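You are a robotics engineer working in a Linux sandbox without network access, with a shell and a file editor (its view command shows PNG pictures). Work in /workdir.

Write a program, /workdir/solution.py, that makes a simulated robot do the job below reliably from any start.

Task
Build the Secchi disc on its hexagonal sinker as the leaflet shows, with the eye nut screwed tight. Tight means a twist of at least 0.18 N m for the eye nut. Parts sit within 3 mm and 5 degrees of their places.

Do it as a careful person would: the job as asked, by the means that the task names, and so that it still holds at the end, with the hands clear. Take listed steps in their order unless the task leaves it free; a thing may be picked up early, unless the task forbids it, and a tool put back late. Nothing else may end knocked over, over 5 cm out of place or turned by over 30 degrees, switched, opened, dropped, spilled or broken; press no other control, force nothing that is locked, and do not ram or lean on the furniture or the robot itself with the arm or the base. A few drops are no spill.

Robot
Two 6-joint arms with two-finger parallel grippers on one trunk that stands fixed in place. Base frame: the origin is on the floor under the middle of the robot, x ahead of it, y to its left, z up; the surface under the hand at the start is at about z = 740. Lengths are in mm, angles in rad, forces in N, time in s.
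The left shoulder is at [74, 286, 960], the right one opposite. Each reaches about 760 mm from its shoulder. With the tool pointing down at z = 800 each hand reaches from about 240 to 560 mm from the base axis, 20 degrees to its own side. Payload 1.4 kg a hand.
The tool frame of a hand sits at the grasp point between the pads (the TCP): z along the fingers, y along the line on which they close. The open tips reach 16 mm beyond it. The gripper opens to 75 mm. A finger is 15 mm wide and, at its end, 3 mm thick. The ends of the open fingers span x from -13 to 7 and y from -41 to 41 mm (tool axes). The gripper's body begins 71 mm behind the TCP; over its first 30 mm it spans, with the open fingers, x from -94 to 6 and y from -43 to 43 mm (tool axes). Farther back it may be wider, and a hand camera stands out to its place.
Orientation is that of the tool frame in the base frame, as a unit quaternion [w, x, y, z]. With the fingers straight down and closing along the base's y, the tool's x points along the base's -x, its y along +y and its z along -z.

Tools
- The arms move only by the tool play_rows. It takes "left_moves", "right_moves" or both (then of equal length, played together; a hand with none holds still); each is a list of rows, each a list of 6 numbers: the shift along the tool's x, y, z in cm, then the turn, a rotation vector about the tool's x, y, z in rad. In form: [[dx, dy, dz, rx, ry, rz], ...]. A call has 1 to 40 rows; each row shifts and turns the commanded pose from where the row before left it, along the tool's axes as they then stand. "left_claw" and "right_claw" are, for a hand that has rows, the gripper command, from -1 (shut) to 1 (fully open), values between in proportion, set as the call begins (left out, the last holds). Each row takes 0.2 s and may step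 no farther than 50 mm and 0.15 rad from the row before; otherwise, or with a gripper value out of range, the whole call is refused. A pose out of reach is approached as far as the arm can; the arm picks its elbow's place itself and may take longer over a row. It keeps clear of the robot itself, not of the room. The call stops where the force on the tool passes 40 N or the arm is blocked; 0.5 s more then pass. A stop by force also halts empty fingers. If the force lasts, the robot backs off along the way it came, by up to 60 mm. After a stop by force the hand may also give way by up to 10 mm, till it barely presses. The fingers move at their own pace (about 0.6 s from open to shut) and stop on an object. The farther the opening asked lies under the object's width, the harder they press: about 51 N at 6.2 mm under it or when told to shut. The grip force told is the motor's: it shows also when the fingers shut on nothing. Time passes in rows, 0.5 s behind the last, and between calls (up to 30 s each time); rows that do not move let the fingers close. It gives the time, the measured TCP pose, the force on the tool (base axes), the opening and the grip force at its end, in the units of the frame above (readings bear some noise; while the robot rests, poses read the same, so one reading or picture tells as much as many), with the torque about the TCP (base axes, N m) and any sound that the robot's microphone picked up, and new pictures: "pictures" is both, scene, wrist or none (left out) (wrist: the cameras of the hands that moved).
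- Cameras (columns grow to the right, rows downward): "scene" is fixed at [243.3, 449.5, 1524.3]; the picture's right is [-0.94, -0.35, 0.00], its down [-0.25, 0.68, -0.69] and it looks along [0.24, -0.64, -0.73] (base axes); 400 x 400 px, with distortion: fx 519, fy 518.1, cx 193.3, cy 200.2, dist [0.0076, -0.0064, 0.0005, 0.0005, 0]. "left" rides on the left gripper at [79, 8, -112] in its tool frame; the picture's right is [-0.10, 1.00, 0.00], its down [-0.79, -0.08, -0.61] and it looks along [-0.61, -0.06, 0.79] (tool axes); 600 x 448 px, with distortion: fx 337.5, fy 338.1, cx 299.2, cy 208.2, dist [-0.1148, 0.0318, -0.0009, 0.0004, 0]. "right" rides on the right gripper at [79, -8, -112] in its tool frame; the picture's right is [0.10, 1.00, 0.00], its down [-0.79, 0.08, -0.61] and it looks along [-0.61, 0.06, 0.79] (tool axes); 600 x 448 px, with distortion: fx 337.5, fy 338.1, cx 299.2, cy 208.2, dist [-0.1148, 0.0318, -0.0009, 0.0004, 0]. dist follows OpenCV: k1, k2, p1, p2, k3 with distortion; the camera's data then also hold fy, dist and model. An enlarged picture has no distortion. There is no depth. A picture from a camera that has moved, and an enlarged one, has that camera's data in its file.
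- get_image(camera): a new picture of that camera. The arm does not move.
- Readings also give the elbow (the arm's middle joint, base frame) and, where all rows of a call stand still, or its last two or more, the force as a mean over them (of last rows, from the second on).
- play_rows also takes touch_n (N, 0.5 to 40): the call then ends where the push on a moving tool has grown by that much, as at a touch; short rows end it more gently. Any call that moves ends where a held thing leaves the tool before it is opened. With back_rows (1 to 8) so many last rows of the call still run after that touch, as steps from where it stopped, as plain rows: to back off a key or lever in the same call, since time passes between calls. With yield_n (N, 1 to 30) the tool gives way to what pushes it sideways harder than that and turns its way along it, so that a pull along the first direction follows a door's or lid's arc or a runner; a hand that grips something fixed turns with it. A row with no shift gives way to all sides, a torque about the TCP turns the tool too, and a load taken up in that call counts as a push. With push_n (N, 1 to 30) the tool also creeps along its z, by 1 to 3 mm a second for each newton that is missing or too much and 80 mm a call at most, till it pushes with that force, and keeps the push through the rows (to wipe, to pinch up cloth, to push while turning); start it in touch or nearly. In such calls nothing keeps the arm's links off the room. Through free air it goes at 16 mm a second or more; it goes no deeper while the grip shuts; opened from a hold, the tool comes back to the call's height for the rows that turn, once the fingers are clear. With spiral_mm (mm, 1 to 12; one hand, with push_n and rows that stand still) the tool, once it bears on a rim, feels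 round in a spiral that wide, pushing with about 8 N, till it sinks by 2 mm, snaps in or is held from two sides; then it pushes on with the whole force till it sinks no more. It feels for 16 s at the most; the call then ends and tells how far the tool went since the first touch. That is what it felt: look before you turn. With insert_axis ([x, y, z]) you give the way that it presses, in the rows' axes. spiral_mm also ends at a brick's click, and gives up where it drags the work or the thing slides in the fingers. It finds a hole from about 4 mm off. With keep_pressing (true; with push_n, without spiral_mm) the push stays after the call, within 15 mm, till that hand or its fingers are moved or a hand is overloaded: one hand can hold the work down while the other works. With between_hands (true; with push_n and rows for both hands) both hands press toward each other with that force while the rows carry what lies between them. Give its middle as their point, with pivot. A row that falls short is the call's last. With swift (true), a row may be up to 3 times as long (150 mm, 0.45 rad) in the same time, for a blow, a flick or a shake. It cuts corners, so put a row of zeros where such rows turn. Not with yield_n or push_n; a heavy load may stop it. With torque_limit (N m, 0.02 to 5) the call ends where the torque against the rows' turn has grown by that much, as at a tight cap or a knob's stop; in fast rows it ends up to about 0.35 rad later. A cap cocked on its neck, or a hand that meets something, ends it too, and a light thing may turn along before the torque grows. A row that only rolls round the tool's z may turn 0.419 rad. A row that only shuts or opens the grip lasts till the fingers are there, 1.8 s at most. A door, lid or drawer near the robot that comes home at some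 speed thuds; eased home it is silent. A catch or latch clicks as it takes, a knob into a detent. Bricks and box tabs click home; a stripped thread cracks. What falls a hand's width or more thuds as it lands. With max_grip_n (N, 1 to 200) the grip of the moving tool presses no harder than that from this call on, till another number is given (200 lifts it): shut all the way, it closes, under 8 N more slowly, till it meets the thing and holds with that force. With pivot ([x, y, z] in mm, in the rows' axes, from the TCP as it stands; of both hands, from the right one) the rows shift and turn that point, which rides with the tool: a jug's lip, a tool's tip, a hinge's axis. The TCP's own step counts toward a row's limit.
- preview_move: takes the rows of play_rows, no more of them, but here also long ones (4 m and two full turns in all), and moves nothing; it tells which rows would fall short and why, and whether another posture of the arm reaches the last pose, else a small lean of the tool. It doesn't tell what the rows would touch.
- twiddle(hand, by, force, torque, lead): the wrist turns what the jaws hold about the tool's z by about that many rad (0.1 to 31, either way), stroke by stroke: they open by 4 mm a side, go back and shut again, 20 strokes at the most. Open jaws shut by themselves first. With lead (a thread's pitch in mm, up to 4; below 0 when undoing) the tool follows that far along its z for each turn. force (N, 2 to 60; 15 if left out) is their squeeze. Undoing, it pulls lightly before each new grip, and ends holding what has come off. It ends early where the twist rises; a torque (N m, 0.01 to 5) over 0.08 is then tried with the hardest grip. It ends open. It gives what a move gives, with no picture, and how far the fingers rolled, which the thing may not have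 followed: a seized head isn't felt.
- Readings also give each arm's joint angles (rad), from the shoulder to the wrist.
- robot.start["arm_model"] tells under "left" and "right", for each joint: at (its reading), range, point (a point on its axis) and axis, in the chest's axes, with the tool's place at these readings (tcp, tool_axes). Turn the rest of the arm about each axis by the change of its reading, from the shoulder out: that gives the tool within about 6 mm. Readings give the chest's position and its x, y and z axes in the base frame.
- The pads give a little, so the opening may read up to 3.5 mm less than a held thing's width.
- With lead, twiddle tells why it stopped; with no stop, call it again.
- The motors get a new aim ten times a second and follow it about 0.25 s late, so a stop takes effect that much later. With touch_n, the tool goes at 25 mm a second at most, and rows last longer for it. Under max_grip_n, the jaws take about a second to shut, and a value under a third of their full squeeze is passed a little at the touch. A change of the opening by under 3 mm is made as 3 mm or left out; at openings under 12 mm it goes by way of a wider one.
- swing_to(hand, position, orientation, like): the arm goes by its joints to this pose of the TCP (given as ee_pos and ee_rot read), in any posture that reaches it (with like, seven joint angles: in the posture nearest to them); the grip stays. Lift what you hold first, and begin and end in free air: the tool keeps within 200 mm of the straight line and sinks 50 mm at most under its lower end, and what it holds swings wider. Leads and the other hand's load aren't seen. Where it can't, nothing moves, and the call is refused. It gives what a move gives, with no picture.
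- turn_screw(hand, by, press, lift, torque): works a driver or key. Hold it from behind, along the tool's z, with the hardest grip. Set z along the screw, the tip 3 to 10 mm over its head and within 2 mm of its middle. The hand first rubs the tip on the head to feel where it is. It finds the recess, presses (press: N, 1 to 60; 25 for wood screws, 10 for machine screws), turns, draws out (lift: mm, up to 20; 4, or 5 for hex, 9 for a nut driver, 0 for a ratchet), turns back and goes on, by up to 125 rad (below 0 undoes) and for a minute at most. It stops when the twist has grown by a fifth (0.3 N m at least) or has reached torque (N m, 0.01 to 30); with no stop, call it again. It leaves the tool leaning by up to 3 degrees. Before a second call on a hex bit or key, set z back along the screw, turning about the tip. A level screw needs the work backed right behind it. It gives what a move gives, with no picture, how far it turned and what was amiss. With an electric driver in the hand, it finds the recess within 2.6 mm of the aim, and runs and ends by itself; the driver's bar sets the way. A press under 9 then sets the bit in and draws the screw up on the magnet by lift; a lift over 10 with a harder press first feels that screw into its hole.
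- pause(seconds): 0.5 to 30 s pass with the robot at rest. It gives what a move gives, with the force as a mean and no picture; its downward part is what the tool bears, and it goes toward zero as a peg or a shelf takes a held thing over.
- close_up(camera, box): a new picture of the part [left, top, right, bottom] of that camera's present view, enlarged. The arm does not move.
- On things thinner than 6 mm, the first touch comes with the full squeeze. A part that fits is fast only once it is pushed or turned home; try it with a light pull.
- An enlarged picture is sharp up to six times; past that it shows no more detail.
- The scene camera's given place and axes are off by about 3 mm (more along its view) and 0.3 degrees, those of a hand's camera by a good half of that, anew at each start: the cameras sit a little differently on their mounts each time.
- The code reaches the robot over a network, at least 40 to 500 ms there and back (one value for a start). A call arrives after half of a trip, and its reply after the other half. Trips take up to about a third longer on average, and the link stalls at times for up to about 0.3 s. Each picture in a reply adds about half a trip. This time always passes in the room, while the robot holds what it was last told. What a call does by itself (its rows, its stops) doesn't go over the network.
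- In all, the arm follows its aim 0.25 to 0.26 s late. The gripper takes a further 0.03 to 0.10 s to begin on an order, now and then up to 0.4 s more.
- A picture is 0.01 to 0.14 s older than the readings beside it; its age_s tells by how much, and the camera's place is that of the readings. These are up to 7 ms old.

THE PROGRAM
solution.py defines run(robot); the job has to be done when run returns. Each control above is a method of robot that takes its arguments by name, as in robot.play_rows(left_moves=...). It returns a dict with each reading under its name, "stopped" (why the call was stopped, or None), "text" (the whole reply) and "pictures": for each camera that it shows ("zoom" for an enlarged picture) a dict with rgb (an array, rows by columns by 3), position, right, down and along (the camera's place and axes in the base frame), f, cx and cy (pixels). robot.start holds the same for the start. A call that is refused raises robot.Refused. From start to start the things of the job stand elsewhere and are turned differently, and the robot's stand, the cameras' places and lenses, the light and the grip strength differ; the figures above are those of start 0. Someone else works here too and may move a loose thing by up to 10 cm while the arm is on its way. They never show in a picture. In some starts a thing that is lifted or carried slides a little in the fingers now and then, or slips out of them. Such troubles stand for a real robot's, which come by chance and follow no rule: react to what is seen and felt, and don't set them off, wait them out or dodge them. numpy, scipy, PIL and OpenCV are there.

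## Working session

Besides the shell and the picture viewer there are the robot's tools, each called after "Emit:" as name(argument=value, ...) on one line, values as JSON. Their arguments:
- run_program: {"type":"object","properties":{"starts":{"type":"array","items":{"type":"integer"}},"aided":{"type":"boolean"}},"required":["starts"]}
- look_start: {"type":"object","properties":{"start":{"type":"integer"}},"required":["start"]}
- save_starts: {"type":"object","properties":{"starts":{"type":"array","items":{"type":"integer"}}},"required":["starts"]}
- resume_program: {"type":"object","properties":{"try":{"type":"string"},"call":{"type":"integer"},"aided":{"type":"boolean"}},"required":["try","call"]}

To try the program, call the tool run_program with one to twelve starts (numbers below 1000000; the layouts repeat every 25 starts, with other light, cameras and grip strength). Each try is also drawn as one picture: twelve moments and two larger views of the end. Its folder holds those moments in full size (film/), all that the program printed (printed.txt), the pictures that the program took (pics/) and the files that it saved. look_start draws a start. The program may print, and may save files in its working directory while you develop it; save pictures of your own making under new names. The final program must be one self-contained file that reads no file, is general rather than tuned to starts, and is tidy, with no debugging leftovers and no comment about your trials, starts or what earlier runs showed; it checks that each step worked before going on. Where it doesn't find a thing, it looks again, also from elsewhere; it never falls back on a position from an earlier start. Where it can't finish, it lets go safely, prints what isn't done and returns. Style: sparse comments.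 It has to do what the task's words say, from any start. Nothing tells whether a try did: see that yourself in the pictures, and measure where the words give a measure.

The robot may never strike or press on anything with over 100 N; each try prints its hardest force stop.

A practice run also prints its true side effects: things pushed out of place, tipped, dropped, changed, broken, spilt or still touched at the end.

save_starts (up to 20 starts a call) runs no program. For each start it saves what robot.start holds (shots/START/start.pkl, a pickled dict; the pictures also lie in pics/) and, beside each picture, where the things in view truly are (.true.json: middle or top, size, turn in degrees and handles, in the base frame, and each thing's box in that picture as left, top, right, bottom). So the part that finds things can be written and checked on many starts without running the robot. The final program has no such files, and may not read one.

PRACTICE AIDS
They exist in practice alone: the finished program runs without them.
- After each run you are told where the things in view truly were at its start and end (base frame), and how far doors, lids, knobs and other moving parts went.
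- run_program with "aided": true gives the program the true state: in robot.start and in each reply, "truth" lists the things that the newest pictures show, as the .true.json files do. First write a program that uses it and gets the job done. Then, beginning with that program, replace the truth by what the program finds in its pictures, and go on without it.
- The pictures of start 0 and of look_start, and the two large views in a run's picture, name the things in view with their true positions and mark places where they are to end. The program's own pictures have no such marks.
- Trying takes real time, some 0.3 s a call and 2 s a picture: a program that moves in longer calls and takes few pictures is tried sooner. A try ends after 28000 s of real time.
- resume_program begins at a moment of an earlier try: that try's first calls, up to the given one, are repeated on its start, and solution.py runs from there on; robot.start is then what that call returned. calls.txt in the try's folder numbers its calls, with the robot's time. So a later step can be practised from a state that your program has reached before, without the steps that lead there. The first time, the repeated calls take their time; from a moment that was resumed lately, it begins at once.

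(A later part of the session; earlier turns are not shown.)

```bash
cd /workdir && cat dev/arm.py dev/bench.py
```

```text
# What the motors don't tell: joint offsets, tilt and height of the arm's foot, give under weight, play in the first joint,
# link lengths, the hand's seat on the wrist, four errors that pass as the arm moves, and the board's place and turn.
ERROR_SIZE = np.r_[0.002, 0.025, 0.025, 0.04, 0.05, 0.03, 0.012, 0.012, 6, 0.002, 0.004, 0.012, 0.012, 0.0007,
                   1.5, 1.5, 0.004, 0.004, 0.004, 1.5, 1.5, 1.5, 0.0015, 0.6, 0.6, 0.5, 30, 30, 0.06]
BOARD = slice(26, 29)
PLAY = 0.0017
VIEW_NOISE = np.array([0.002, 0.002, 0.002, 0.2, 0.2, 0.2])
STILL = [0.0] * 6
EMPTY = 4.5  # fingers that shut further than this hold nothing


def true_pose(side, q, play, error):
    """The tool's pose in the board's axes."""
    p, R, points, axes = forward(side, q)
    centres = ((points[1] + points[2]) / 2, (points[2] + points[3]) / 2, points[4], p - 30 * R[:, 0] - 95 * R[:, 2])
    moments = np.array([1.2, 1.0, 0.85, 0.65])[:, None] * centres
    q = q + error[:6]
    q[0] += error[22] - play * (PLAY + error[13])
    for j in range(1, 5):
        arm = moments[j - 1:].sum(0) - (3.7, 2.5, 1.5, 0.65)[j - 1] * points[j]
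        q[j] += error[8 + j] * 0.00981 * (axes[j, 1] * arm[0] - axes[j, 0] * arm[1])
    p, R, points, _ = forward(side, q)
    p = p + error[14] * (points[2] - points[1]) / UPPER + error[15] * (points[3] - points[2]) / FORE + R @ error[19:22]
    tilt, (x, y, turn) = rot([error[6], error[7], 0]), error[BOARD]
    p = points[0] + tilt @ (p - points[0]) + error[23:26] - [x, y, BOARD_TOP - error[8]]
    return rz(-turn) @ p, rz(-turn) @ tilt @ R @ rot(error[16:19])


class Arm:
    """One arm. Its poses are true ones: what the motors read, corrected by what its camera has seen."""

    def __init__(self, robot, name):
        self.robot, self.name, self.side = robot, name, 1 if name == 'left' else -1
        self.error, self.cov = np.zeros(len(ERROR_SIZE)), np.diag(ERROR_SIZE ** 2)
        self.q, self.play = None, 0.0
        self.note(robot.start)
        self.lens, self.mount, self.mount_support = View(robot.start['pictures'][name]), np.zeros(3), 0.0
        self.lens.R, self.lens.t = self.read[1].T @ self.lens.R, (self.lens.t - self.read[0]) @ self.read[1]
        self.find_mount(robot.start['pictures'][name])
        self.aim, self.home = self.read, inverse(self.side, np.array([250, 430 * self.side, 980.0]), DOWN)[0]

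    def note(self, reply):
        w, x, y, z = reply[self.name + '_ee_rot']
        read = np.array(reply[self.name + '_ee_pos'], float), Rot.from_quat([x, y, z, w]).as_matrix()
        q, joints = inverse(self.side, *read)[0], np.delete(reply[self.name + '_joint angles'], 2)
        self.place(read, q if np.abs(q - joints).max() < 0.02 else joints)
        self.reply, self.gap = reply, float(reply[self.name + '_finger_gap'])
        self.twist = float(reply[self.name + '_ft_torque'][2])
        self.force = np.array(reply[self.name + '_force'], float)  # dbg

    def place(self, read, q):
        if self.q is not None:
            keep = np.ones(len(ERROR_SIZE))
            keep[22], keep[23:26] = np.exp(-abs(q[0] - self.q[0]) / 0.01), np.exp(-np.linalg.norm(q - self.q) / 0.8)
            self.error = self.error * keep
            self.cov = self.cov * np.outer(keep, keep) + np.diag((1 - keep ** 2) * ERROR_SIZE ** 2)
            self.play = self.play_at(q)
        self.read, self.q = read, q
        self.correct(self.error)

    def play_at(self, q):
        return float(np.clip(self.play + (q[0] - self.q[0]) / PLAY, -1, 1))

    def to_base(self, p, R):
        x, y, turn = self.error[BOARD]
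        return rz(turn) @ p + [x, y, BOARD_TOP], rz(turn) @ R

    def reading_for(self, p, R, rounds=4):
        """The pose that the motors read when the hand truly stands at (p, R)."""
        rp, rR = p, R = self.to_base(p, R)
        for _ in range(rounds):
            q = inverse(self.side, rp, rR)[0]
            fp, fR = forward(self.side, q)[:2]
            tp, tR = self.to_base(*true_pose(self.side, q, self.play_at(q), self.error))
            rp, rR = p + fp - tp, R @ tR.T @ fR
        return rp, rR

    def send(self, aims, step=25.0, turn=0.1, gap=None, rest=0, **options):
        """Plays straight lines through these motor poses; returns why it was stopped, if it was."""
        rows, (p0, R0) = [], self.aim
        for p, R in aims:
            v = rotvec(R0.T @ R)
            n = int(max(1, np.ceil(np.linalg.norm(p - p0) / step), np.ceil(np.linalg.norm(v) / turn)))
            rows += [np.r_[(p - p0) @ R0 @ rot(v * i / n) / (10 * n), v / n].tolist() for i in range(n)]
            p0, R0 = p, R
        rows += [STILL] * rest
        if gap is not None:
            options[self.name + '_claw'] = float(np.clip(gap / 37.5 - 1, -1, 1))
        short = False
        for i in range(0, len(rows), 40):
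            self.note(self.robot.play_rows(**{self.name + '_moves': rows[i:i + 40]}, **options))
            if self.reply['stopped']:
                self.aim = self.read
                return self.reply['stopped']
            short = short or 'out of reach' in self.reply['text']
        lag = max(np.linalg.norm(p0 - self.read[0]), 200 * np.linalg.norm(rotvec(R0.T @ self.read[1])))
        if short: log('SHORT', round(lag), self.reply['text'].split('out of reach')[-1][:130])  # dbg
        self.aim = self.read if lag > (12 if short else 50) else (p0, R0)
        return None

    def go(self, p, R=None, **options):
        return self.send([self.reading_for(p, self.R if R is None else R)], **options)

    def swing(self, stops, **options):
        """Goes through these joint angles, each joint at an even pace."""
        aims, q0 = [], inverse(self.side, *self.aim)[0]
        for q in stops:
            n = int(np.ceil(np.abs(q - q0).max() / 0.06)) + 1
            aims += [forward(self.side, q0 + (q - q0) * (i + 1) / n)[:2] for i in range(n)]
            q0 = q
        return self.send(aims, step=45, turn=0.14, **options)

    def joints_for(self, p, R):
        return inverse(self.side, *self.reading_for(p, R))[0]

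    def nudge(self, p, R, gain=1.0, **options):
        """Moves by what the hand lacks of (p, R), so that sag and friction are made up for."""
        rp, rR = self.reading_for(p, R)
        shift, turn = gain * (rp - self.read[0]), np.min(gain) * rotvec(rR @ self.read[1].T)
        return self.send([(self.aim[0] + shift, rot(turn) @ self.aim[1])], **options)

    def miss(self, p, R, point):
        """What a point of the tool lacks of its place at the pose (p, R)."""
        return p + R @ point - self.p - self.R @ point

    def settle(self, p, R, across, height, point=FINGER_CORNER, tries=10):
        """Nudges until a point of the tool is this close to its place; if something is in the way, it eases off."""
        lag = self.aim[0] - self.read[0]
        for _ in range(tries):
            x, y, z = self.miss(p, R, point)
            if (np.hypot(x, y) < across and abs(z) < height) or self.nudge(p, R, 0.75, step=8):
                break
            if np.linalg.norm(self.aim[0] - self.read[0] - lag) > 18:
                self.send([(self.read[0] + lag, self.aim[1])], step=8)
                break

    def lower(self, p, R, step, point=FINGER_CORNER):
        """Comes straight down on a pose in shrinking steps; where the hand sinks no more, it eases off and tells so."""
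        idle, above, easy = 0.0, -self.miss(p, R, point)[2], self.aim
        while above > 0.7 and idle < 13 and self.gap > EMPTY:
            down, sideways = np.clip(0.7 * above, 1.3 + 0.15 * idle, step), 0.6 * (idle < 8)
            if self.nudge(p + (above - down) * UP, R, (sideways, sideways, 1), step=4):
                return True
            expected, above = above - down, -self.miss(p, R, point)[2]
            idle = max(0.0, idle + above - expected)
            easy = self.aim if idle < 4 else easy
            log('down', self.p + self.R @ point, self.aim[0] - self.read[0], self.force, round(idle, 1), self.gap)  # dbg
        if idle > 6:
            self.send([easy], step=4)
        return above > 0.7

    def lift(self, height, step):
        """Goes straight up, however the arm sags under a load."""
        p, R = self.p + height * UP, self.R
        for _ in range(int(height / step) + 5):
            if self.p[2] > p[2] - 6 or self.nudge(np.r_[p[:2], min(self.p[2] + step, p[2])], R, step=6):
                break

    def sag(self):
        """How far the joints lag behind their aims."""
        return inverse(self.side, *self.aim)[0] - self.q

    def bearing(self, X):
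        """The heading from the arm's foot to X."""
        x, y, _ = self.to_base(np.asarray(X, float), DOWN)[0] - [60, 300 * self.side, 0]
        return np.arctan2(y, x) - self.error[BOARD][2]

    def grip(self, gap, force=200):
        return self.send([], gap=gap, rest=2, max_grip_n=force)

    def adopt(self, pic):
        """Gives a picture of this hand's camera the hand's true pose, and masks the hand in it."""
        view = View(pic)
        p, R = self.read
        view.R, view.t = self.R @ R.T @ view.R, self.p + self.R @ ((view.t - p) @ R + self.mount)
        for hull in hand_hulls(self.gap):
            view.hide(hull @ self.R.T + self.p, 2)
        return view

    def follow(self, pic):
        """Takes note of how far the arm has crept on, which only the camera's place in a picture tells."""
        R = camera_axes(pic) @ self.lens.R.T
        read = np.array(pic['position'], float) - R @ (self.lens.t - self.mount), R
        q = inverse(self.side, *read)[0]
        if np.abs(q - self.q).max() < 0.04:
            self.place(read, q)
        return pic

    def look(self):
        return self.follow(self.robot.get_image(camera=self.name)['pictures'][self.name])

    def zoom(self, X, radius):
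        """An enlarged picture of the ball round X."""
        X, size = (X - self.p) @ self.R, np.array([self.lens.w, self.lens.h])
        half = np.clip(radius * self.lens.scale(X) / self.lens.h, 1 / 12, 1 / 2) * size
        centre = np.clip(self.lens.project(X), half, size - half)
        box = [int(round(k)) for k in np.r_[centre - half, centre + half]]
        return self.follow(self.robot.close_up(camera=self.name, box=box)['pictures']['zoom'])

    def find_mount(self, pic):
        """Measures where the camera sits by the fingers that it sees; the clearest picture counts."""
        view, along = View(pic), np.r_[0, 0, 0, self.lens.R[:, 2]]
        view.R, view.t = self.lens.R, self.lens.t - self.mount
        cov = np.diag([1e-10] * 3 + [4.0] * 3) + 16 * np.outer(along, along)
        for depth in (0, -7, 7):
            fit = Fit([view], lambda eye: finger_edges(self.gap), np.eye(3), np.zeros(3), cov, (6, 4, 3, 2, 1, 1), depth * along)
            if fit.support > self.mount_support:
                self.lens.t, self.mount, self.mount_support = view.t - fit.t, -fit.t, fit.support
        log('mount', self.name, self.mount, round(self.mount_support, 2))  # dbg
        return self.mount_support > 0.55

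    def doubt(self, slid=0.0):
        """How the board seems to turn and shift for each error, the covariance of that, and the errors' own."""
        A = np.zeros((6, len(ERROR_SIZE)))
        for i, h in enumerate(0.02 * ERROR_SIZE):
            p, R = true_pose(self.side, self.q, self.play, self.error + h * np.eye(len(ERROR_SIZE))[i])
            back = self.R @ R.T
            A[:, i] = np.r_[rotvec(back), self.p - back @ p] / h
        cov = self.cov.copy()
        cov[BOARD, BOARD] += np.diag(np.square(slid * ERROR_SIZE[BOARD]))
        S = A @ cov @ A.T
        return A, S + np.diag(VIEW_NOISE ** 2 + 0.002 * np.diag(S)), cov

    def learn(self, fit, A, S, cov):
        K = cov @ A.T @ np.linalg.inv(S)
        self.cov = cov - K @ (S - fit.cov) @ K.T
        self.correct(self.error + K @ fit.x)

    def correct(self, error):
        self.error = error
        self.p, self.R = true_pose(self.side, self.q, self.play, error)


COVERED = 135.0  # a part nearer to the stud than this can't be taken once the disc is on
SURE, GOOD = 0.6, 0.75  # shares of a shape that lie on edges
DISC_LEAD = 0.038  # screwing the nut on drags the disc round by about this much
TIGHT = 0.5  # N m as read, which takes in the joints' friction


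def green_votes(view, step):
    """Rays on a grid over the picture, each with +1 where it meets green and -1 elsewhere."""
    v, u = np.mgrid[3:view.h:step, 3:view.w:step].reshape(2, -1)
    r, g, _ = view.smooth[v, u].T
    rays = view.rays(np.stack([u, v], 1))
    keep = (view.hidden[v, u] == 0) & (rays[:, 2] < -0.2)
    return rays[keep], np.where(g - r > 0.17 * (g + 15), 1.0, -1.0)[keep]


class Bench:
    """What is where: the loose parts, and the stack on the sinker."""

    def __init__(self):
        self.cushions = [Ring('cushion', 17.0, 8.0, RED, 20) for _ in range(2)]
        self.disc, self.collar, self.nut = Disc(), Ring('collar', 15.0, 9.0, YELLOW, 30), Nut()
        self.disc.put(np.eye(3), STAND_AT + (STAND_H + Disc.foot) * UP)
        self.parts = [self.disc, *self.cushions, self.collar, self.nut]
        self.stack = []

    @property
    def held(self):
        return next((part for part in self.parts if part.hand is not None), None)

    def top(self):
        return HEX_H + sum(part.height for part in self.stack if part is not self.nut)

    def loose(self):
        return [part for part in self.parts if part not in self.stack and part is not self.held]

    def next_part(self):
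        rest = [part for part in (*self.cushions, self.collar, self.nut) if part not in self.stack]
        if len(self.stack) == 1:
            return self.disc
        return min(rest[:-2], key=lambda part: np.inf if part.t is None else np.linalg.norm(part.t[:2]), default=rest[0])

    def seated(self, part):
        """Whether a part sits on top of the stack; the nut may be anywhere on its thread."""
        if part.t is None or part.hand is not None:
            return False
        x, y, z = part.sole() - self.top() * UP
        if part is self.nut and part.steady:
            return np.hypot(x, y) < 10 and z > -10
        turn = wrap(2 * (yaw_of(part.R) - DISC_LEAD)) / 2 if part is self.disc else 0
        level = part.R[2, 2] > np.cos(0.12)
        return np.hypot(x, y) < 3 and -3 < z < (11 if part is self.nut else 3) and level and abs(turn) < 0.035

    def room(self, P, but=None):
        """The distance from these points to all but the table and the board."""
        others = [part.distance(P) for part in self.parts if part.t is not None and part not in (but, self.held)]
        return np.min([fixture_depth(P)] + others, 0)

    def landmarks(self, eye):
        """The edges of all that has a fixed place on the board."""
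        disc, rings = self.disc, [part for part in self.stack if isinstance(part, Ring)]
        E = [board_edges(eye), sinker_edges(eye)] + [stud_edges(eye, self.top())] * (self.nut not in self.stack)
        E = np.concatenate(E + [ring.placed_edges(eye)[::2] for ring in rings])
        if disc.t is not None:
            E = E[disc.crossing(eye, E[:, :3] - eye) > 1]
            E = np.r_[E, disc.placed_edges(eye)] if disc.steady else E
        for ring in rings:
            E = E[unhidden(E[:, :3], eye, ring.distance)]
        return E

    def green_depth(self, eye, rays):
        """How far inside the board's open green each ray lands."""
        def level(z):
            return eye + rays * ((z - eye[..., 2:]) / np.minimum(rays[..., 2:], -1e-3))
        depth = np.minimum(-off_board(level(-2)), np.linalg.norm(level(9)[..., :2], axis=-1) - 38)
        if self.disc.t is None:
            return depth
        return np.minimum(depth, np.linalg.norm((level(self.disc.t[2] + Disc.face) - self.disc.t)[..., :2], axis=-1) - Disc.r)

    def guess_board(self, arm, pic):
        """Lays the board on the green in a picture, wherever and however turned that is."""
        view = arm.adopt(pic)
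        rays, vote = green_votes(view, 14)
        if (vote > 0).sum() < 25:
            return False
        hits = view.t - rays[vote > 0] * (view.t[2] / rays[vote > 0, 2:])
        shifts = np.median(hits, 0) + np.mgrid[-240:241:20, -240:241:20, 0:1].reshape(3, -1).T
        found = []
        for turn in np.radians(np.arange(-80, 81, 8)):
            merit = np.tanh(self.green_depth(((view.t - shifts) @ rz(turn))[:, None], rays @ rz(turn)) / 15) @ vote
            found.append((merit.max(), turn, *shifts[merit.argmax()]))
        _, turn, *shift = max(found)
        arm.correct(np.r_[arm.error[:BOARD.start], arm.to_base(np.array(shift), np.eye(3))[0][:2], arm.error[BOARD][2] + turn])
        return True

    def rough_fit(self, view, S):
        """The turn and shift, of covariance S, that lay the board on the green in a picture."""
        rays, vote = green_votes(view, 7)
        L = np.linalg.cholesky(S)

        def cost(z, soft):
            x = L @ z
            R = rot(x[:3])
            return z @ z - 0.25 * soft ** -0.5 * vote @ np.tanh(self.green_depth((view.t - x[3:]) @ R, rays @ R) / soft)
        z = np.zeros(6)
        for soft in (15, 4):
            z = minimize(cost, z, args=(soft,), method='L-BFGS-B', options=dict(eps=1e-3, maxiter=40)).x
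        return L @ z

    def calibrate(self, arm, pic, slid=0.0):
        """Corrects the arm's pose by the board's edges in a picture of its camera; tells if they were found."""
        view, best = self.view(arm, pic), None
        for rough, slid, gain in ((False, slid, 0), (True, slid, 0.05), (True, 1.0, 0.15)):
            A, S, cov = arm.doubt(slid)
            if rough or np.sqrt(np.diag(S))[3:].max() < 4:
                reaches, start = ((9, 7, 5), self.rough_fit(view, S)) if rough else ((), None)
                fit = Fit([view], self.landmarks, np.eye(3), np.zeros(3), S, reaches + (4, 3, 2, 1.5, 1), start)
                log('cal', arm.name, int(rough), slid, np.degrees(fit.x[:3]), fit.x[3:], np.sqrt(np.diag(S))[3:], round(fit.support, 2), fit.count)  # dbg
                if best is None or fit.support > best[0].support + gain:
                    best = fit, A, S, cov
                if best[0].support > SURE or fit.count < 75:
                    break
        keep('cal', view, None, best[0])  # dbg
        if best[0].support < 0.4 or best[0].count < 30:
            return False
        arm.learn(*best)
        return True

    def view(self, arm, pic):
        view = arm.adopt(pic)
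        if self.held is not None:
            view.hide(self.held.outline(), 4)
        return view

    def signs(self, view, part):
        """Where the picture looks like this part, apart from what other things account for."""
        signs = part.signs(view).astype(np.uint8)
        known = [drum(SOCKET_R + 2, -1, SOCKET_H), drum(HEX_R + 2, 0, HEX_H + 1), drum(STUD_R + 2, 0, STUD_H + 2)]
        known += [other.outline() for other in self.parts if other.t is not None and other not in (part, self.disc)]
        if part is self.nut:
            coloured = (self.collar.signs(view) | self.cushions[0].signs(view)).astype(np.uint8)
            signs[cv2.dilate(cv2.erode(coloured, np.ones((3, 3))), np.ones((13, 13))) > 0] = 0
            known.append(drum(STAND_R + 3, 0, PIN_H) + STAND_AT)
            if self.disc.t is not None:
                known.append(drum(Disc.hub + 2, Disc.face, Disc.height - Disc.foot) @ self.disc.R.T + self.disc.t)
            E = self.landmarks(view.t)
            for P, T in zip(E[:, :3], E[:, 3:6]):
                if view.sees(P, -20):
                    ends = np.rint(view.project([P - 22 * T, P + 22 * T])).astype(int)
                    cv2.line(signs, tuple(ends[0]), tuple(ends[1]), 0, int(5 + 5 * view.scale(P)))
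        for X in known:
            view.hide(X, 3, signs, 0)
        return signs * (cv2.dilate(view.hidden, np.ones((7, 7))) == 0)

    def surface(self, view, uv, lift):
        """The point of the disc, board or table under what is seen at uv, `lift` mm above it."""
        ray = view.rays(uv)
        k = np.inf if self.disc.t is None or self.disc is self.held else self.disc.crossing(view.t - lift * UP, ray)
        if k < np.inf:
            return view.t + k * ray - (lift - 2) * UP
        X = view.on_level(uv, lift)
        return view.on_level(uv, lift + (TABLE if off_board(X) > 0 else 0)) - lift * UP

    def spots(self, view, part):
        """The likeliest pixels of a part in a picture."""
        grid = np.mgrid[-330:WALL_X - 30:2, -520:460:2, 4:5][..., 0].transpose(1, 2, 0)
        uv = view.project(grid)
        level = sample(self.signs(view, part).astype(np.float32), uv) * view.sees(grid) * (backdrop_depth(grid) > 10)
        level = cv2.GaussianBlur(level, (0, 0), part.size / 5)
        peaks = np.argwhere((level == cv2.dilate(level, np.ones((21, 21)))) & (level > 0.1))
        spots = [uv[i, j] for i, j in sorted(peaks, key=lambda ij: -level[tuple(ij)])[:3]]
        if part is self.disc and view.sees(np.r_[part.last_seen[:2], 20]):
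            spots.insert(0, view.project(np.r_[part.last_seen[:2], 20]))
        return spots

    def gone(self, view, part):
        """Whether the picture shows a part's place without the part."""
        X = part.t + 0.7 * (part.outline() - part.t)
        if not view.sees(X).all():
            return False
        inside = np.zeros_like(view.hidden)
        view.hide(X, 0, inside)
        return part.signs(view)[inside > 0].mean() < 0.08

    def cover(self, view, part, X):
        """Masks what stands between the camera and a part at X."""
        disc = self.disc
        if part is not disc and disc.t is not None and (X - disc.t) @ disc.R[:, 2] < Disc.face - 3:
            view.hide(disc.outline(), 2)
        if np.linalg.norm(view.t[:2] - X[:2]) > np.linalg.norm(view.t[:2]) + 20:
            for hull in (drum(SOCKET_R - 2, 0, SOCKET_H), drum(HEX_R, 0, HEX_H), drum(STUD_R, 0, STUD_H)):
                view.hide(hull)
        for other in self.loose():
            if other not in (part, disc) and other.t is not None and view.scale(other.t) > 1.04 * view.scale(X):
                for hull in other.hulls():
                    view.hide(hull, int(1.5 * view.scale(other.t)))
        return view

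    def identify(self, view, part, X, best=None):
        """Looks for a part round the point X of the surface; gives the best fit, if any."""
        def lay(R, t, uv):
            lifts = np.arange(-9, 14, 0.5)
            places = np.array([view.on_level(uv, t[2] + lift) for lift in lifts])
            P = part.skin @ R.T + places[:, None]
            gaps = (P[..., 2] - X[2] if X[2] > 1 else np.minimum(floor_depth(P), stand_depth(P))).min(1)
            return places[np.argmin(np.abs(gaps) + 0.1 * np.abs(lifts))]
        uv, middle = view.project(X + 8 * UP), part.skin.mean(0)
        poses = [(R, view.on_level(uv, z + R[2] @ middle) - R @ middle) for R, z in part.rests(X)]
        return hunt(view, part.edges, poses, max(16, 0.55 * part.size), [0.15, 0.15, 0.15, 3, 3, 2.5], lay, best)

    def on_stud(self, view, part, best=None):
        """Looks for a part anywhere on the free length of the stud."""
        turns = [R for R, _ in part.rests(np.array([-50.0, 0, 0])) if R[2, 2] > 0.999]
        poses = [(R, (z + part.foot) * UP) for R in turns for z in np.arange(self.top(), STUD_H + 1, 4.0)]
        return hunt(view, part.edges, poses, 3, [0.06, 0.06, 0.12, 1.2, 1.2, 3], lambda R, t, uv: t, best)

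    def refit(self, view, part):
        """Fits a lying part where it was known to be, or else nearby."""
        fit = Fit([view], part.edges, part.R, part.t, [0.06, 0.06, 0.1, 2.5, 2.5, 1.2], (4, 3, 2, 1.2, 0.7, 0.5))
        if fit.support > GOOD:
            return fit
        if np.linalg.norm(part.t[:2]) < 8:
            return self.on_stud(view, part, fit)
        return self.identify(view, part, self.surface(view, view.project(part.t), 6), fit)

    def refit_held(self, view, part):
        """Fits a held part, which may have slid between the pads or turned about the line on which they close."""
        R, give = part.hand.R, 0.1 if part is self.nut else 0.02
        T = np.kron(np.eye(2), R)
        cov = T @ np.diag(np.square([give, 0.08, give, 1.5, 0.6, 1.5])) @ T.T
        fit = Fit([view], part.edges, part.R, part.t, cov, (3, 2, 1.2, 0.7, 0.5))
        if fit.support > GOOD:
            return fit
        sight = unit(part.t - view.t)
        starts = [(part.R, part.t)]
        if part is self.nut and part.hand.gap < 15:
            wire = part.t - R[:, 1] * (R[:, 1] @ (part.t - part.hand.p))
            rolls = [rot(a * unit(np.cross(R[:, 1], part.R[:, 1]) + 1e-6)) for a in (-1.5, -1.1, -0.6, 0.6, 1.1, 1.5)]
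            starts += [(roll @ part.R, wire + roll @ (part.t - wire)) for roll in rolls]
        poses = [(rot(a * R[:, 1]) @ A, t + d * sight) for A, t in starts
                 for a in np.arange(-0.75, 0.8, 0.125) for d in (-6, 0, 6)]
        return hunt(view, part.edges, poses, 10, 3 * cov, None, fit)
```

```bash
cd /workdir && cat dev/plan.py dev/parts.py
```

```text
HOVER, WRENCH_GAP = 45.0, 54.0
BODY_EDGES = ((GRIPPER_AT, 172, 857, 72), (CAMERA_AT, 150, 840, 50), (CAMERA_AT, 110, 970, 70))  # tool point, x, z, berth
LEANS = (0.0, 0.2, 0.35, 0.5, 0.63, 0.75)
Grasp = namedtuple('Grasp', 'merit arm p R width gap')


def tipped(R, axis, tilt=0.0):
    """The tool's axes R, turned as little as it takes to give `axis` of the tool this tilt from upright."""
    a = R @ axis
    return rot(unit(np.cross(a, UP) + [1e-9, 0, 0]) * (np.arccos(np.clip(a[2], -1, 1)) - tilt)) @ R


def body_room(p, R):
    """How far the hand is from the front edges of the robot's own stand and chest, at a pose in the base frame."""
    return min(np.linalg.norm(np.maximum((p + R @ point)[::2] - (x, z), 0)) - berth for point, x, z, berth in BODY_EDGES)


def heading(R):
    return np.arctan2(-R[0, 1], R[1, 1])


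def hold_of(part, grasp):
    """The part's pose in the axes of the hand that takes it like this."""
    return grasp.R.T @ part.R, (part.t - grasp.p) @ grasp.R


def wrench_pose(eye, yaw, lean):
    """The pose whose pads lie on the faces of the nut's eye, above its boss."""
    R = tool_rot(yaw, lean)
    return eye + rz(yaw) @ [20 * lean - 11, 0, -11.5] - R @ FINGER_CORNER, R


def standing_tilt(nut, R, hold):
    """The least tilt at which the nut, held like this, can be set on its foot with the hand clear of the table."""
    (Rh, th), balls = hold, hand_balls(50)
    for tilt in np.arange(0, 0.37, 0.04) if abs(th[1]) < 6 else ():
        up = tipped(R, Rh[:, 2], tilt)[2]
        if (balls[:, :3] @ up - balls[:, 3]).min() - ((nut.skin @ Rh.T + th) @ up).min() > 11:
            return tilt
    return None


class Planner:
    """Chooses poses and paths that the arms reach and that keep clear of what is on the bench."""

    def __init__(self, bench):
        self.bench, self.bad_spots, self.bad_grasps = bench, [], []

    def ease(self, arm, p, R):
        """How much reach the arm has to spare at a pose, in about mm; below 0 it is out of reach."""
        q, spare = inverse(arm.side, *arm.to_base(p, R))
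        if spare < -25 or abs(q[5]) > 2.15:
            return -25.0
        p, R = arm.reading_for(p, R, 2)
        q, spare = inverse(arm.side, p, R)
        return min(spare - 10, 250 * (np.minimum(q - Q_LOW, Q_HIGH - q).min() - 0.06), 3 * body_room(p, R), 50.0)

    def clearance(self, p, R, gap, part=None):
        """The hand's distance from all things, but for the fingers' from the floor and from `part`, which comes second."""
        balls = hand_balls(round(gap))
        P, r = balls[:, :3] @ R.T + p, balls[:, 3]
        near = floor_depth(P) - r
        if part is not None and part.hand is None:
            near = np.minimum(near, part.distance(P) - r)
        return min((self.bench.room(P, part) - r).min(), near[r > 0].min()), near[r == 0].min()

    def freedom(self, arm, p, R):
        """The distance of a hand and its load from all things."""
        free, part = min(self.clearance(p, R, arm.gap)), self.bench.held
        if part is not None:
            Rh, th = part.pose
            P = (part.skin @ Rh.T + th) @ R.T + p
            free = min(free, self.bench.room(P).min(), floor_depth(P).min(), part.depth(((STUD_H * UP - p) @ R - th) @ Rh))
        return free

    def route(self, arm, p, R):
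        """The joint angles at the corners of the lowest clear way to a pose."""
        def joints(p, R):
            return np.clip(arm.joints_for(p, R), Q_LOW + 0.03, Q_HIGH - 0.03)
        goal, routes = joints(p, R), []
        berth = 26 if self.bench.held is self.bench.disc else 14
        enough = min(berth, self.freedom(arm, arm.p, arm.R) - 1, self.freedom(arm, p, R) - 1)
        low = min(arm.p[2], p[2])
        for level in low + np.array([0, 25, 50, 80, 115, 150, 200]):
            stops = [joints(np.r_[arm.p[:2], level], arm.R)] if level > arm.p[2] + 5 else []
            stops += [joints(np.r_[p[:2], level], R), goal] if level > p[2] + 5 else [goal]
            free = np.inf
            for a, b in zip([arm.q] + stops, stops):
                for q in np.linspace(a, b, int(np.abs(b - a).max() / 0.035) + 2)[1:]:
                    free = min(free, self.freedom(arm, *true_pose(arm.side, q, 0, arm.error)),
                               body_room(*forward(arm.side, q)[:2]) + 14)
            routes.append((free, stops))
            if free >= enough:
                break
        return max(routes, key=lambda route: route[0])

    def vantage(self, arm, X, swerve=0.0, distance=330.0):
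        """A pose from which the hand's camera sees X past the finger tips."""
        for far in (distance, 0.8 * distance):
            for lean in (-0.1, 0.05, 0.2, 0.35, 0.5, 0.7):
                R = tool_rot(arm.bearing(X) + swerve, lean)
                p = X - R @ (CAMERA_AT + far * unit([-0.42, 0, 0.9]))
                if self.ease(arm, p, R) > 12 and self.freedom(arm, p, R) > 25:
                    return p, R
        return None

    def drawbacks(self, part, g):
        """What speaks against a grasp: things between the camera and the part, and like grasps that have failed."""
        P = part.outline()[::3] + 2 * UP
        sight = g.p + g.R @ CAMERA_AT - P
        hidden = (self.bench.room(P[:, None] + np.linspace(0.05, 0.7, 14)[:, None] * sight[:, None], part) < 0).any(1)
        failed = [np.exp(-np.linalg.norm(rotvec(bad.R @ g.R.T)) ** 2 / 0.3) for bad in self.bad_grasps
                  if bad.arm is g.arm and np.linalg.norm(bad.p - g.p) < 12]
        return 25 * hidden.mean() + 10 * sum(failed)

    def grasp(self, arms, part, onward):
        """The best grasp of a part; `onward` rates what can be done with it afterwards."""
        options = []
        for G, middle, bite, width in part.grasps():
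            for lean in LEANS:
                R = G @ tool_rot(0, lean)
                p = middle + G @ [-6 * (1 - lean / 0.785), 0, -bite] - R @ FINGER_CORNER
                eases = {arm: min(self.ease(arm, p + h * UP, R) for h in (0, HOVER)) for arm in arms}
                if max(eases.values()) < 0:
                    continue
                for gap in (width + 14, width + 8):
                    lift = max(0.0, 1.0 - 0.72 * self.clearance(p, R, gap, part)[1])
                    p_up = p + lift * UP
                    clear = min(self.clearance(p_up + h * UP, R, g, part)[0]
                                for h, g in ((0, gap), (0, width), (10, gap), (25, gap)))
                    for arm, ease in eases.items():
                        if lift < 2.9 and clear > 1 and ease >= 0:
                            merit = (2 * min(clear, 8) + 0.3 * ease - 8 * abs(lean - 0.5) - 4 * lift + 0.8 * (gap - width)
                                     - 30 * abs(G[2, 1]) - 3 * abs(wrap(heading(R) - arm.bearing(p)))
                                     - min(2.0, 8 * np.linalg.norm(rotvec(R @ arm.R.T))))
                            options.append(Grasp(merit, arm, p_up, R, width, gap))
                    if clear > 8:
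                        break
        best = None
        for g in sorted(options, key=lambda g: -g.merit)[:400]:
            if best is not None and g.merit <= best.merit:
                break
            merit = g.merit - self.drawbacks(part, g) + onward(g.arm, g.R, hold_of(part, g), g.gap)
            if merit > (-np.inf if best is None else best.merit):
                best = g._replace(merit=merit)
        return best

    def at_stud(self, arm, part, R, hold, gap):
        """The best tool axes for threading a part that is held like this, with their merit (0 at best)."""
        Rh, th = hold
        sole, level = th - part.foot * Rh[:, 2], tipped(R, Rh[:, 2])
        if part is self.bench.disc:
            spin = -yaw_of(level @ Rh)
            turns = [(spin + a, 0.0) for a in (0, np.pi)]
        else:
            turns = [(arm.bearing(np.zeros(3)) - heading(level) + a, 3 * abs(a)) for a in (0, -0.3, 0.3, -0.6, 0.6, -0.9, 0.9)]
        best = -np.inf, None
        for turn, cost in turns:
            if -cost > best[0]:
                R = rz(turn) @ level
                places = [z * UP - R @ sole for z in (STUD_H + 16, self.bench.top())]
                ease = min(self.ease(arm, p, R) for p in places)
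                clear = self.clearance(places[1] + 10 * UP, R, gap, part)[0] if ease >= 0 else 0
                merit = 0.3 * (ease - 50) + min(clear - 8, 0) - cost
                if ease >= 0 and clear > 3 and merit > best[0]:
                    best = merit, R
        return best

    def spot(self, arm, part):
        """A pose that sets the held part on a free place where the disc won't cover it; the nut on its foot, if that can be."""
        tilts = (standing_tilt(part, arm.R, part.pose), part.lying_tilt) if part is self.bench.nut else (0.0,)
        poses = (self.spot_for(arm, part, tipped(arm.R, part.pose[0][:, 2], tilt)) for tilt in tilts if tilt is not None)
        return next((pose for pose in poses if pose is not None), None)

    def spot_for(self, arm, part, level):
        Rh, th = part.pose
        lowest = min(((part.skin @ Rh.T + th) @ level[2]).min(), (hand_balls(round(arm.gap))[:20, :3] @ level[2]).min())
        grid = np.mgrid[-190:61:25, -380:321:25, 0:1].reshape(3, -1).T.astype(float)
        grid[off_board(grid) > 0, 2] = TABLE
        flat = np.abs(off_board(grid)) + (50 if part is self.bench.disc else 15 - part.size)
        space = np.minimum(self.bench.room(grid + 10 * UP) - part.size, flat)
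        costs = 0.03 * np.linalg.norm(grid - part.t, axis=1) + 0.2 * np.maximum(50 - space, 0)
        costs[(space < 20) | (np.linalg.norm(grid[:, :2], axis=1) < COVERED + 25)] = np.inf
        for X in self.bad_spots:
            costs[np.linalg.norm((grid - X)[:, :2], axis=1) < 45] = np.inf
        best = -np.inf, None
        for i in np.argsort(costs):
            for turn in (0, 0.5, -0.5, 1.0, -1.0, 1.4, -1.4, 1.7, -1.7, 1.9, -1.9):
                merit = -costs[i] - 2 * abs(turn)
                if merit <= best[0]:
                    break
                R = rz(arm.bearing(grid[i]) + turn - heading(level)) @ level
                p = np.r_[grid[i, :2] - (R @ th)[:2], grid[i, 2] - lowest]
                if part is self.bench.nut and not self.can_retake(arm, R @ Rh, p + R @ th):
                    merit -= 30
                if merit > best[0]:
                    ease = min(self.ease(arm, p + h * UP, R) for h in (0, HOVER))
                    merit += 0.3 * (min(ease, 35) - 35)
                    if ease >= 0 and merit > best[0] and self.clearance(p, R, arm.gap + 14)[0] > 8:
                        best = merit, (p, R)
        return best[1]

    def can_retake(self, arm, R, t):
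        """Whether the nut, set down like this, can be taken with the lean that its next move needs."""
        if R[2, 2] > 0.9:
            tools = [tool_rot(yaw_of(R) + a, 0.55) for a in (-np.pi / 2, np.pi / 2)]
        else:
            tools = [tool_rot(np.arctan2(-R[1, 2], -R[0, 2]), 0.72)]
        poses = [(t - tool @ [1.5, 0, 12], tool) for tool in tools]
        return any(self.ease(arm, *pose) > 20 and self.clearance(*pose, 50)[0] > 8 for pose in poses)

    def sweep(self, arm, eye):
        """The merit, lean and first and last heading of the best stroke round the stud."""
        strokes = []
        for lean in np.arange(0.45, 1.2, 0.1):
            ends = []
            for way in (1, -1):
                yaw = arm.bearing(eye)
                for _ in range(30):
                    p, R = wrench_pose(eye, yaw + 0.04 * way, lean)
                    if self.ease(arm, p, R) < 3 or self.clearance(p, R, WRENCH_GAP, self.bench.nut)[0] < 8:
                        break
                    yaw += 0.04 * way
                ends.append(yaw)
            strokes.append((3 * min(ends[0] - ends[1], 2.3) - lean, lean, *ends))
        return max(strokes)


SQUASH = 0.032  # a cushion in the grip is this much narrower and taller


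class Part:
    """A part with its pose (R, t), which rides with the hand that holds it; t is None while it isn't found."""
    hand, pose, last_seen, misses, steady = None, (np.eye(3), None), None, 0, False

    @property
    def R(self):
        return self.pose[0] if self.hand is None else self.hand.R @ self.pose[0]

    @property
    def t(self):
        return self.pose[1] if self.hand is None else self.hand.p + self.hand.R @ self.pose[1]

    def put(self, R, t, hand=None):
        self.hand, self.pose = hand, (R, t) if hand is None else (hand.R.T @ R, (t - hand.p) @ hand.R)

    def lose(self):
        self.last_seen, self.misses = self.last_seen if self.t is None else self.t, 0
        self.put(np.eye(3), None)

    def sole(self):
        """The mouth of its hole, whose axis is the part's z."""
        return self.t - self.foot * self.R[:, 2]

    def mouth(self):
        """That mouth in the axes of the hand that holds it."""
        return self.pose[1] - self.foot * self.pose[0][:, 2]

    def distance(self, P):
        return self.depth((P - self.t) @ self.R)

    def outline(self):
        return self.skin @ self.R.T + self.t

    def hulls(self):
        return [self.outline()]

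    def placed_edges(self, eye):
        return moved(self.edges((eye - self.t) @ self.R), self.R, self.t)

    def grasps(self):
        """Axes (y: closing, z: up), middle, depth of the finger corners under it, and width of each grasp."""
        return [(self.R @ rz(a), self.t, self.bite, self.width) for a in np.radians(np.arange(0, 360, 10))]


class Ring(Part):
    def __init__(self, name, r, height, cue, force):
        self.name, self.r, self.height, self.cue, self.force = name, r, height, cue, force
        self.foot, self.width, self.bite, self.size = height / 2, 2 * r, height / 2 - 1.2, r + 2
        self.skin = drum(r, -self.foot, self.foot)

    def edges(self, eye):
        E = cylinder(eye, self.r - 0.1, 0.15 - self.foot, self.foot - 0.15, 60, self.cue)
        if self.hand is not None and self.cue is RED:
            across = self.pose[0][1]
            E[:, :3] += SQUASH * (E[:, :3] * UP - np.outer(E[:, :3] @ across, across))
        return E

    def depth(self, P):
        return column_depth(P, self.r, -self.foot, self.foot)

    def rests(self, X):
        """The axes and heights with which it may lie at X, a point on the surface under it."""
        poses = [(np.eye(3), X[2] + self.foot)]
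        if X[2] < 1 and -8 < off_board(X) < self.r + 8:
            poses += [(rot(0.4 * e), 2.0) for e in compass(8) @ rz(np.pi / 8)]
        if fixture_depth(X + 8 * UP) < self.r:
            poses += [(rot(a * e), X[2] + self.foot + a * self.r) for e in compass(8) for a in (0.5, 0.9)]
        return poses

    def signs(self, view):
        r, g, b = np.moveaxis(view.smooth + 8, -1, 0)
        return (g < 0.56 * r) & (b > 0.62 * g) if self.cue is RED else (b < 0.55 * g) & (g < 1.05 * r) & (g > 0.5 * r)


class Disc(Part):
    name, r, plate, hub, height, foot, force = 'disc', 100.0, 6.0, 14.0, 20.0, 13.0, 200
    width, bite, size = 2 * hub, 5.0, 105.0
    face, steady = plate - foot, True
    skin = np.concatenate([drum(r, -foot, face, 40), drum(r / 2, -foot, face), drum(hub, -foot, height - foot)])

    def edges(self, eye):
        out = [cylinder(eye, self.r - 0.2, -self.foot, self.face, 90, creases=False),
               cylinder(eye, self.hub, self.face, self.height - self.foot - 0.2, 24)]
        for i in range(4 if eye[2] > self.face + 15 else 0):
            A, dark = rz(i * np.pi / 2), (-1) ** i
            out.append(line(A @ [22, 0.3 * dark, self.face], A @ [self.r, 0.3 * dark, self.face], 10, A @ [0, dark, 0], DARK))
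        return np.concatenate(out)

    def depth(self, P):
        return np.minimum(column_depth(P, self.r, -self.foot, self.face),
                          column_depth(P, self.hub, -self.foot, self.height - self.foot))

    def crossing(self, eye, D):
        """How many times D lies from the eye to the disc's face, infinite where the ray misses it."""
        eye, D = (eye - self.t) @ self.R, D @ self.R
        k = (self.face - 2 - eye[2]) / np.where(np.abs(D[..., 2]) < 1e-9, 1e-9, D[..., 2])
        hit = eye + k[..., None] * D
        return np.where((k > 0) & (np.hypot(hit[..., 0], hit[..., 1]) < self.r + 3), k, np.inf)

    def rests(self, X):
        ways = [(np.zeros(3), 0), (np.zeros(3), STAND_H)] + [(0.22 * e, 0.22 * self.r) for e in compass(6)]
        return [(rot(v) @ rz(a), X[2] + self.foot + z) for v, z in ways for a in np.arange(0, np.pi, 0.2)]

    def signs(self, view):
        return view.smooth.max(2) < 0.38 * np.percentile(view.smooth[..., 1], 90)


class Nut(Part):
    """The origin is the middle of its eye, which lies in its x-z plane."""
    name, boss, boss_h, foot, eye_r, wire, force = 'eye nut', 12.0, 12.8, 31.0, 13.8, 3.95, 30
    width, size, height, lying_tilt = 2 * (eye_r + wire), 34.0, foot + eye_r + wire, 1.815
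    skin = np.concatenate([drum(boss, -foot, boss_h - foot), drum(eye_r + wire - 1, 1 - wire, wire - 1)[:, [0, 2, 1]]])

    def edges(self, eye):
        e = compass(40)[:, [0, 2, 1]]
        C, T = self.eye_r * e, np.cross([0, 1, 0], e)
        out = np.cross(T, eye - C)
        out /= np.linalg.norm(out, axis=1)[:, None]
        E = np.concatenate([edge_rows(C + self.wire * out, T, -out), edge_rows(C - self.wire * out, T, out),
                            cylinder(eye, self.boss, -self.foot, self.boss_h - self.foot, 40)])
        return E[unhidden(E[:, :3], eye, self.depth)]

    def depth(self, P):
        wire = np.hypot(np.hypot(P[..., 0], P[..., 2]) - self.eye_r, P[..., 1]) - self.wire
        return np.minimum(wire, column_depth(P, self.boss, -self.foot, self.boss_h + 1.4 - self.foot))

    def rests(self, X):
        tilts = self.lying_tilt + np.array([0, -0.26, 0.22] if X[2] < 1 and abs(off_board(X)) < 40 else [0])
        poses = [(rz(a) @ rx(tilt), X[2] + 7.3) for a in np.radians(np.arange(0, 360, 10)) for tilt in tilts]
        return poses + [(rz(a), X[2] + self.foot) for a in np.radians(np.arange(0, 180, 20))]

    def signs(self, view):
        grey = np.log(view.smooth.mean(2) + 25)
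        return np.hypot(cv2.Sobel(grey, cv2.CV_32F, 1, 0), cv2.Sobel(grey, cv2.CV_32F, 0, 1)) > 0.42

    def hulls(self):
        return np.split(self.outline(), 2)

    def stands(self):
        return self.R[2, 2] > 0.9

    def grasps(self):
        """Across the eye; as it lies, also aslant, end to end, and by the wire with one finger in the eye."""
        radii = [self.R @ ry(a)[:, 0] for a in ((0,) if self.stands() else (0, -0.3, 0.3, -0.6, 0.6))]
        holds = [(e, self.t, self.width) for e in radii]
        if abs(self.R[2, 2]) < 0.5:
            holds.append((unit(self.R[:, 2] * [1, 1, 0]), self.t - 8 * self.R[:, 2] * [1, 1, 0], self.height + 1))
            holds += [(unit(e * [1, 1, 0]), self.t + s * self.eye_r * e, 2 * self.wire + 1) for e in radii for s in (-1, 1)]
        out = []
        for y, middle, width in holds:
            z = unit(UP - y * y[2])
            out += [(np.stack([np.cross(s * y, z), s * y, z], 1), middle, 10 if self.stands() else 6, width) for s in (-1, 1)]
        return out
```

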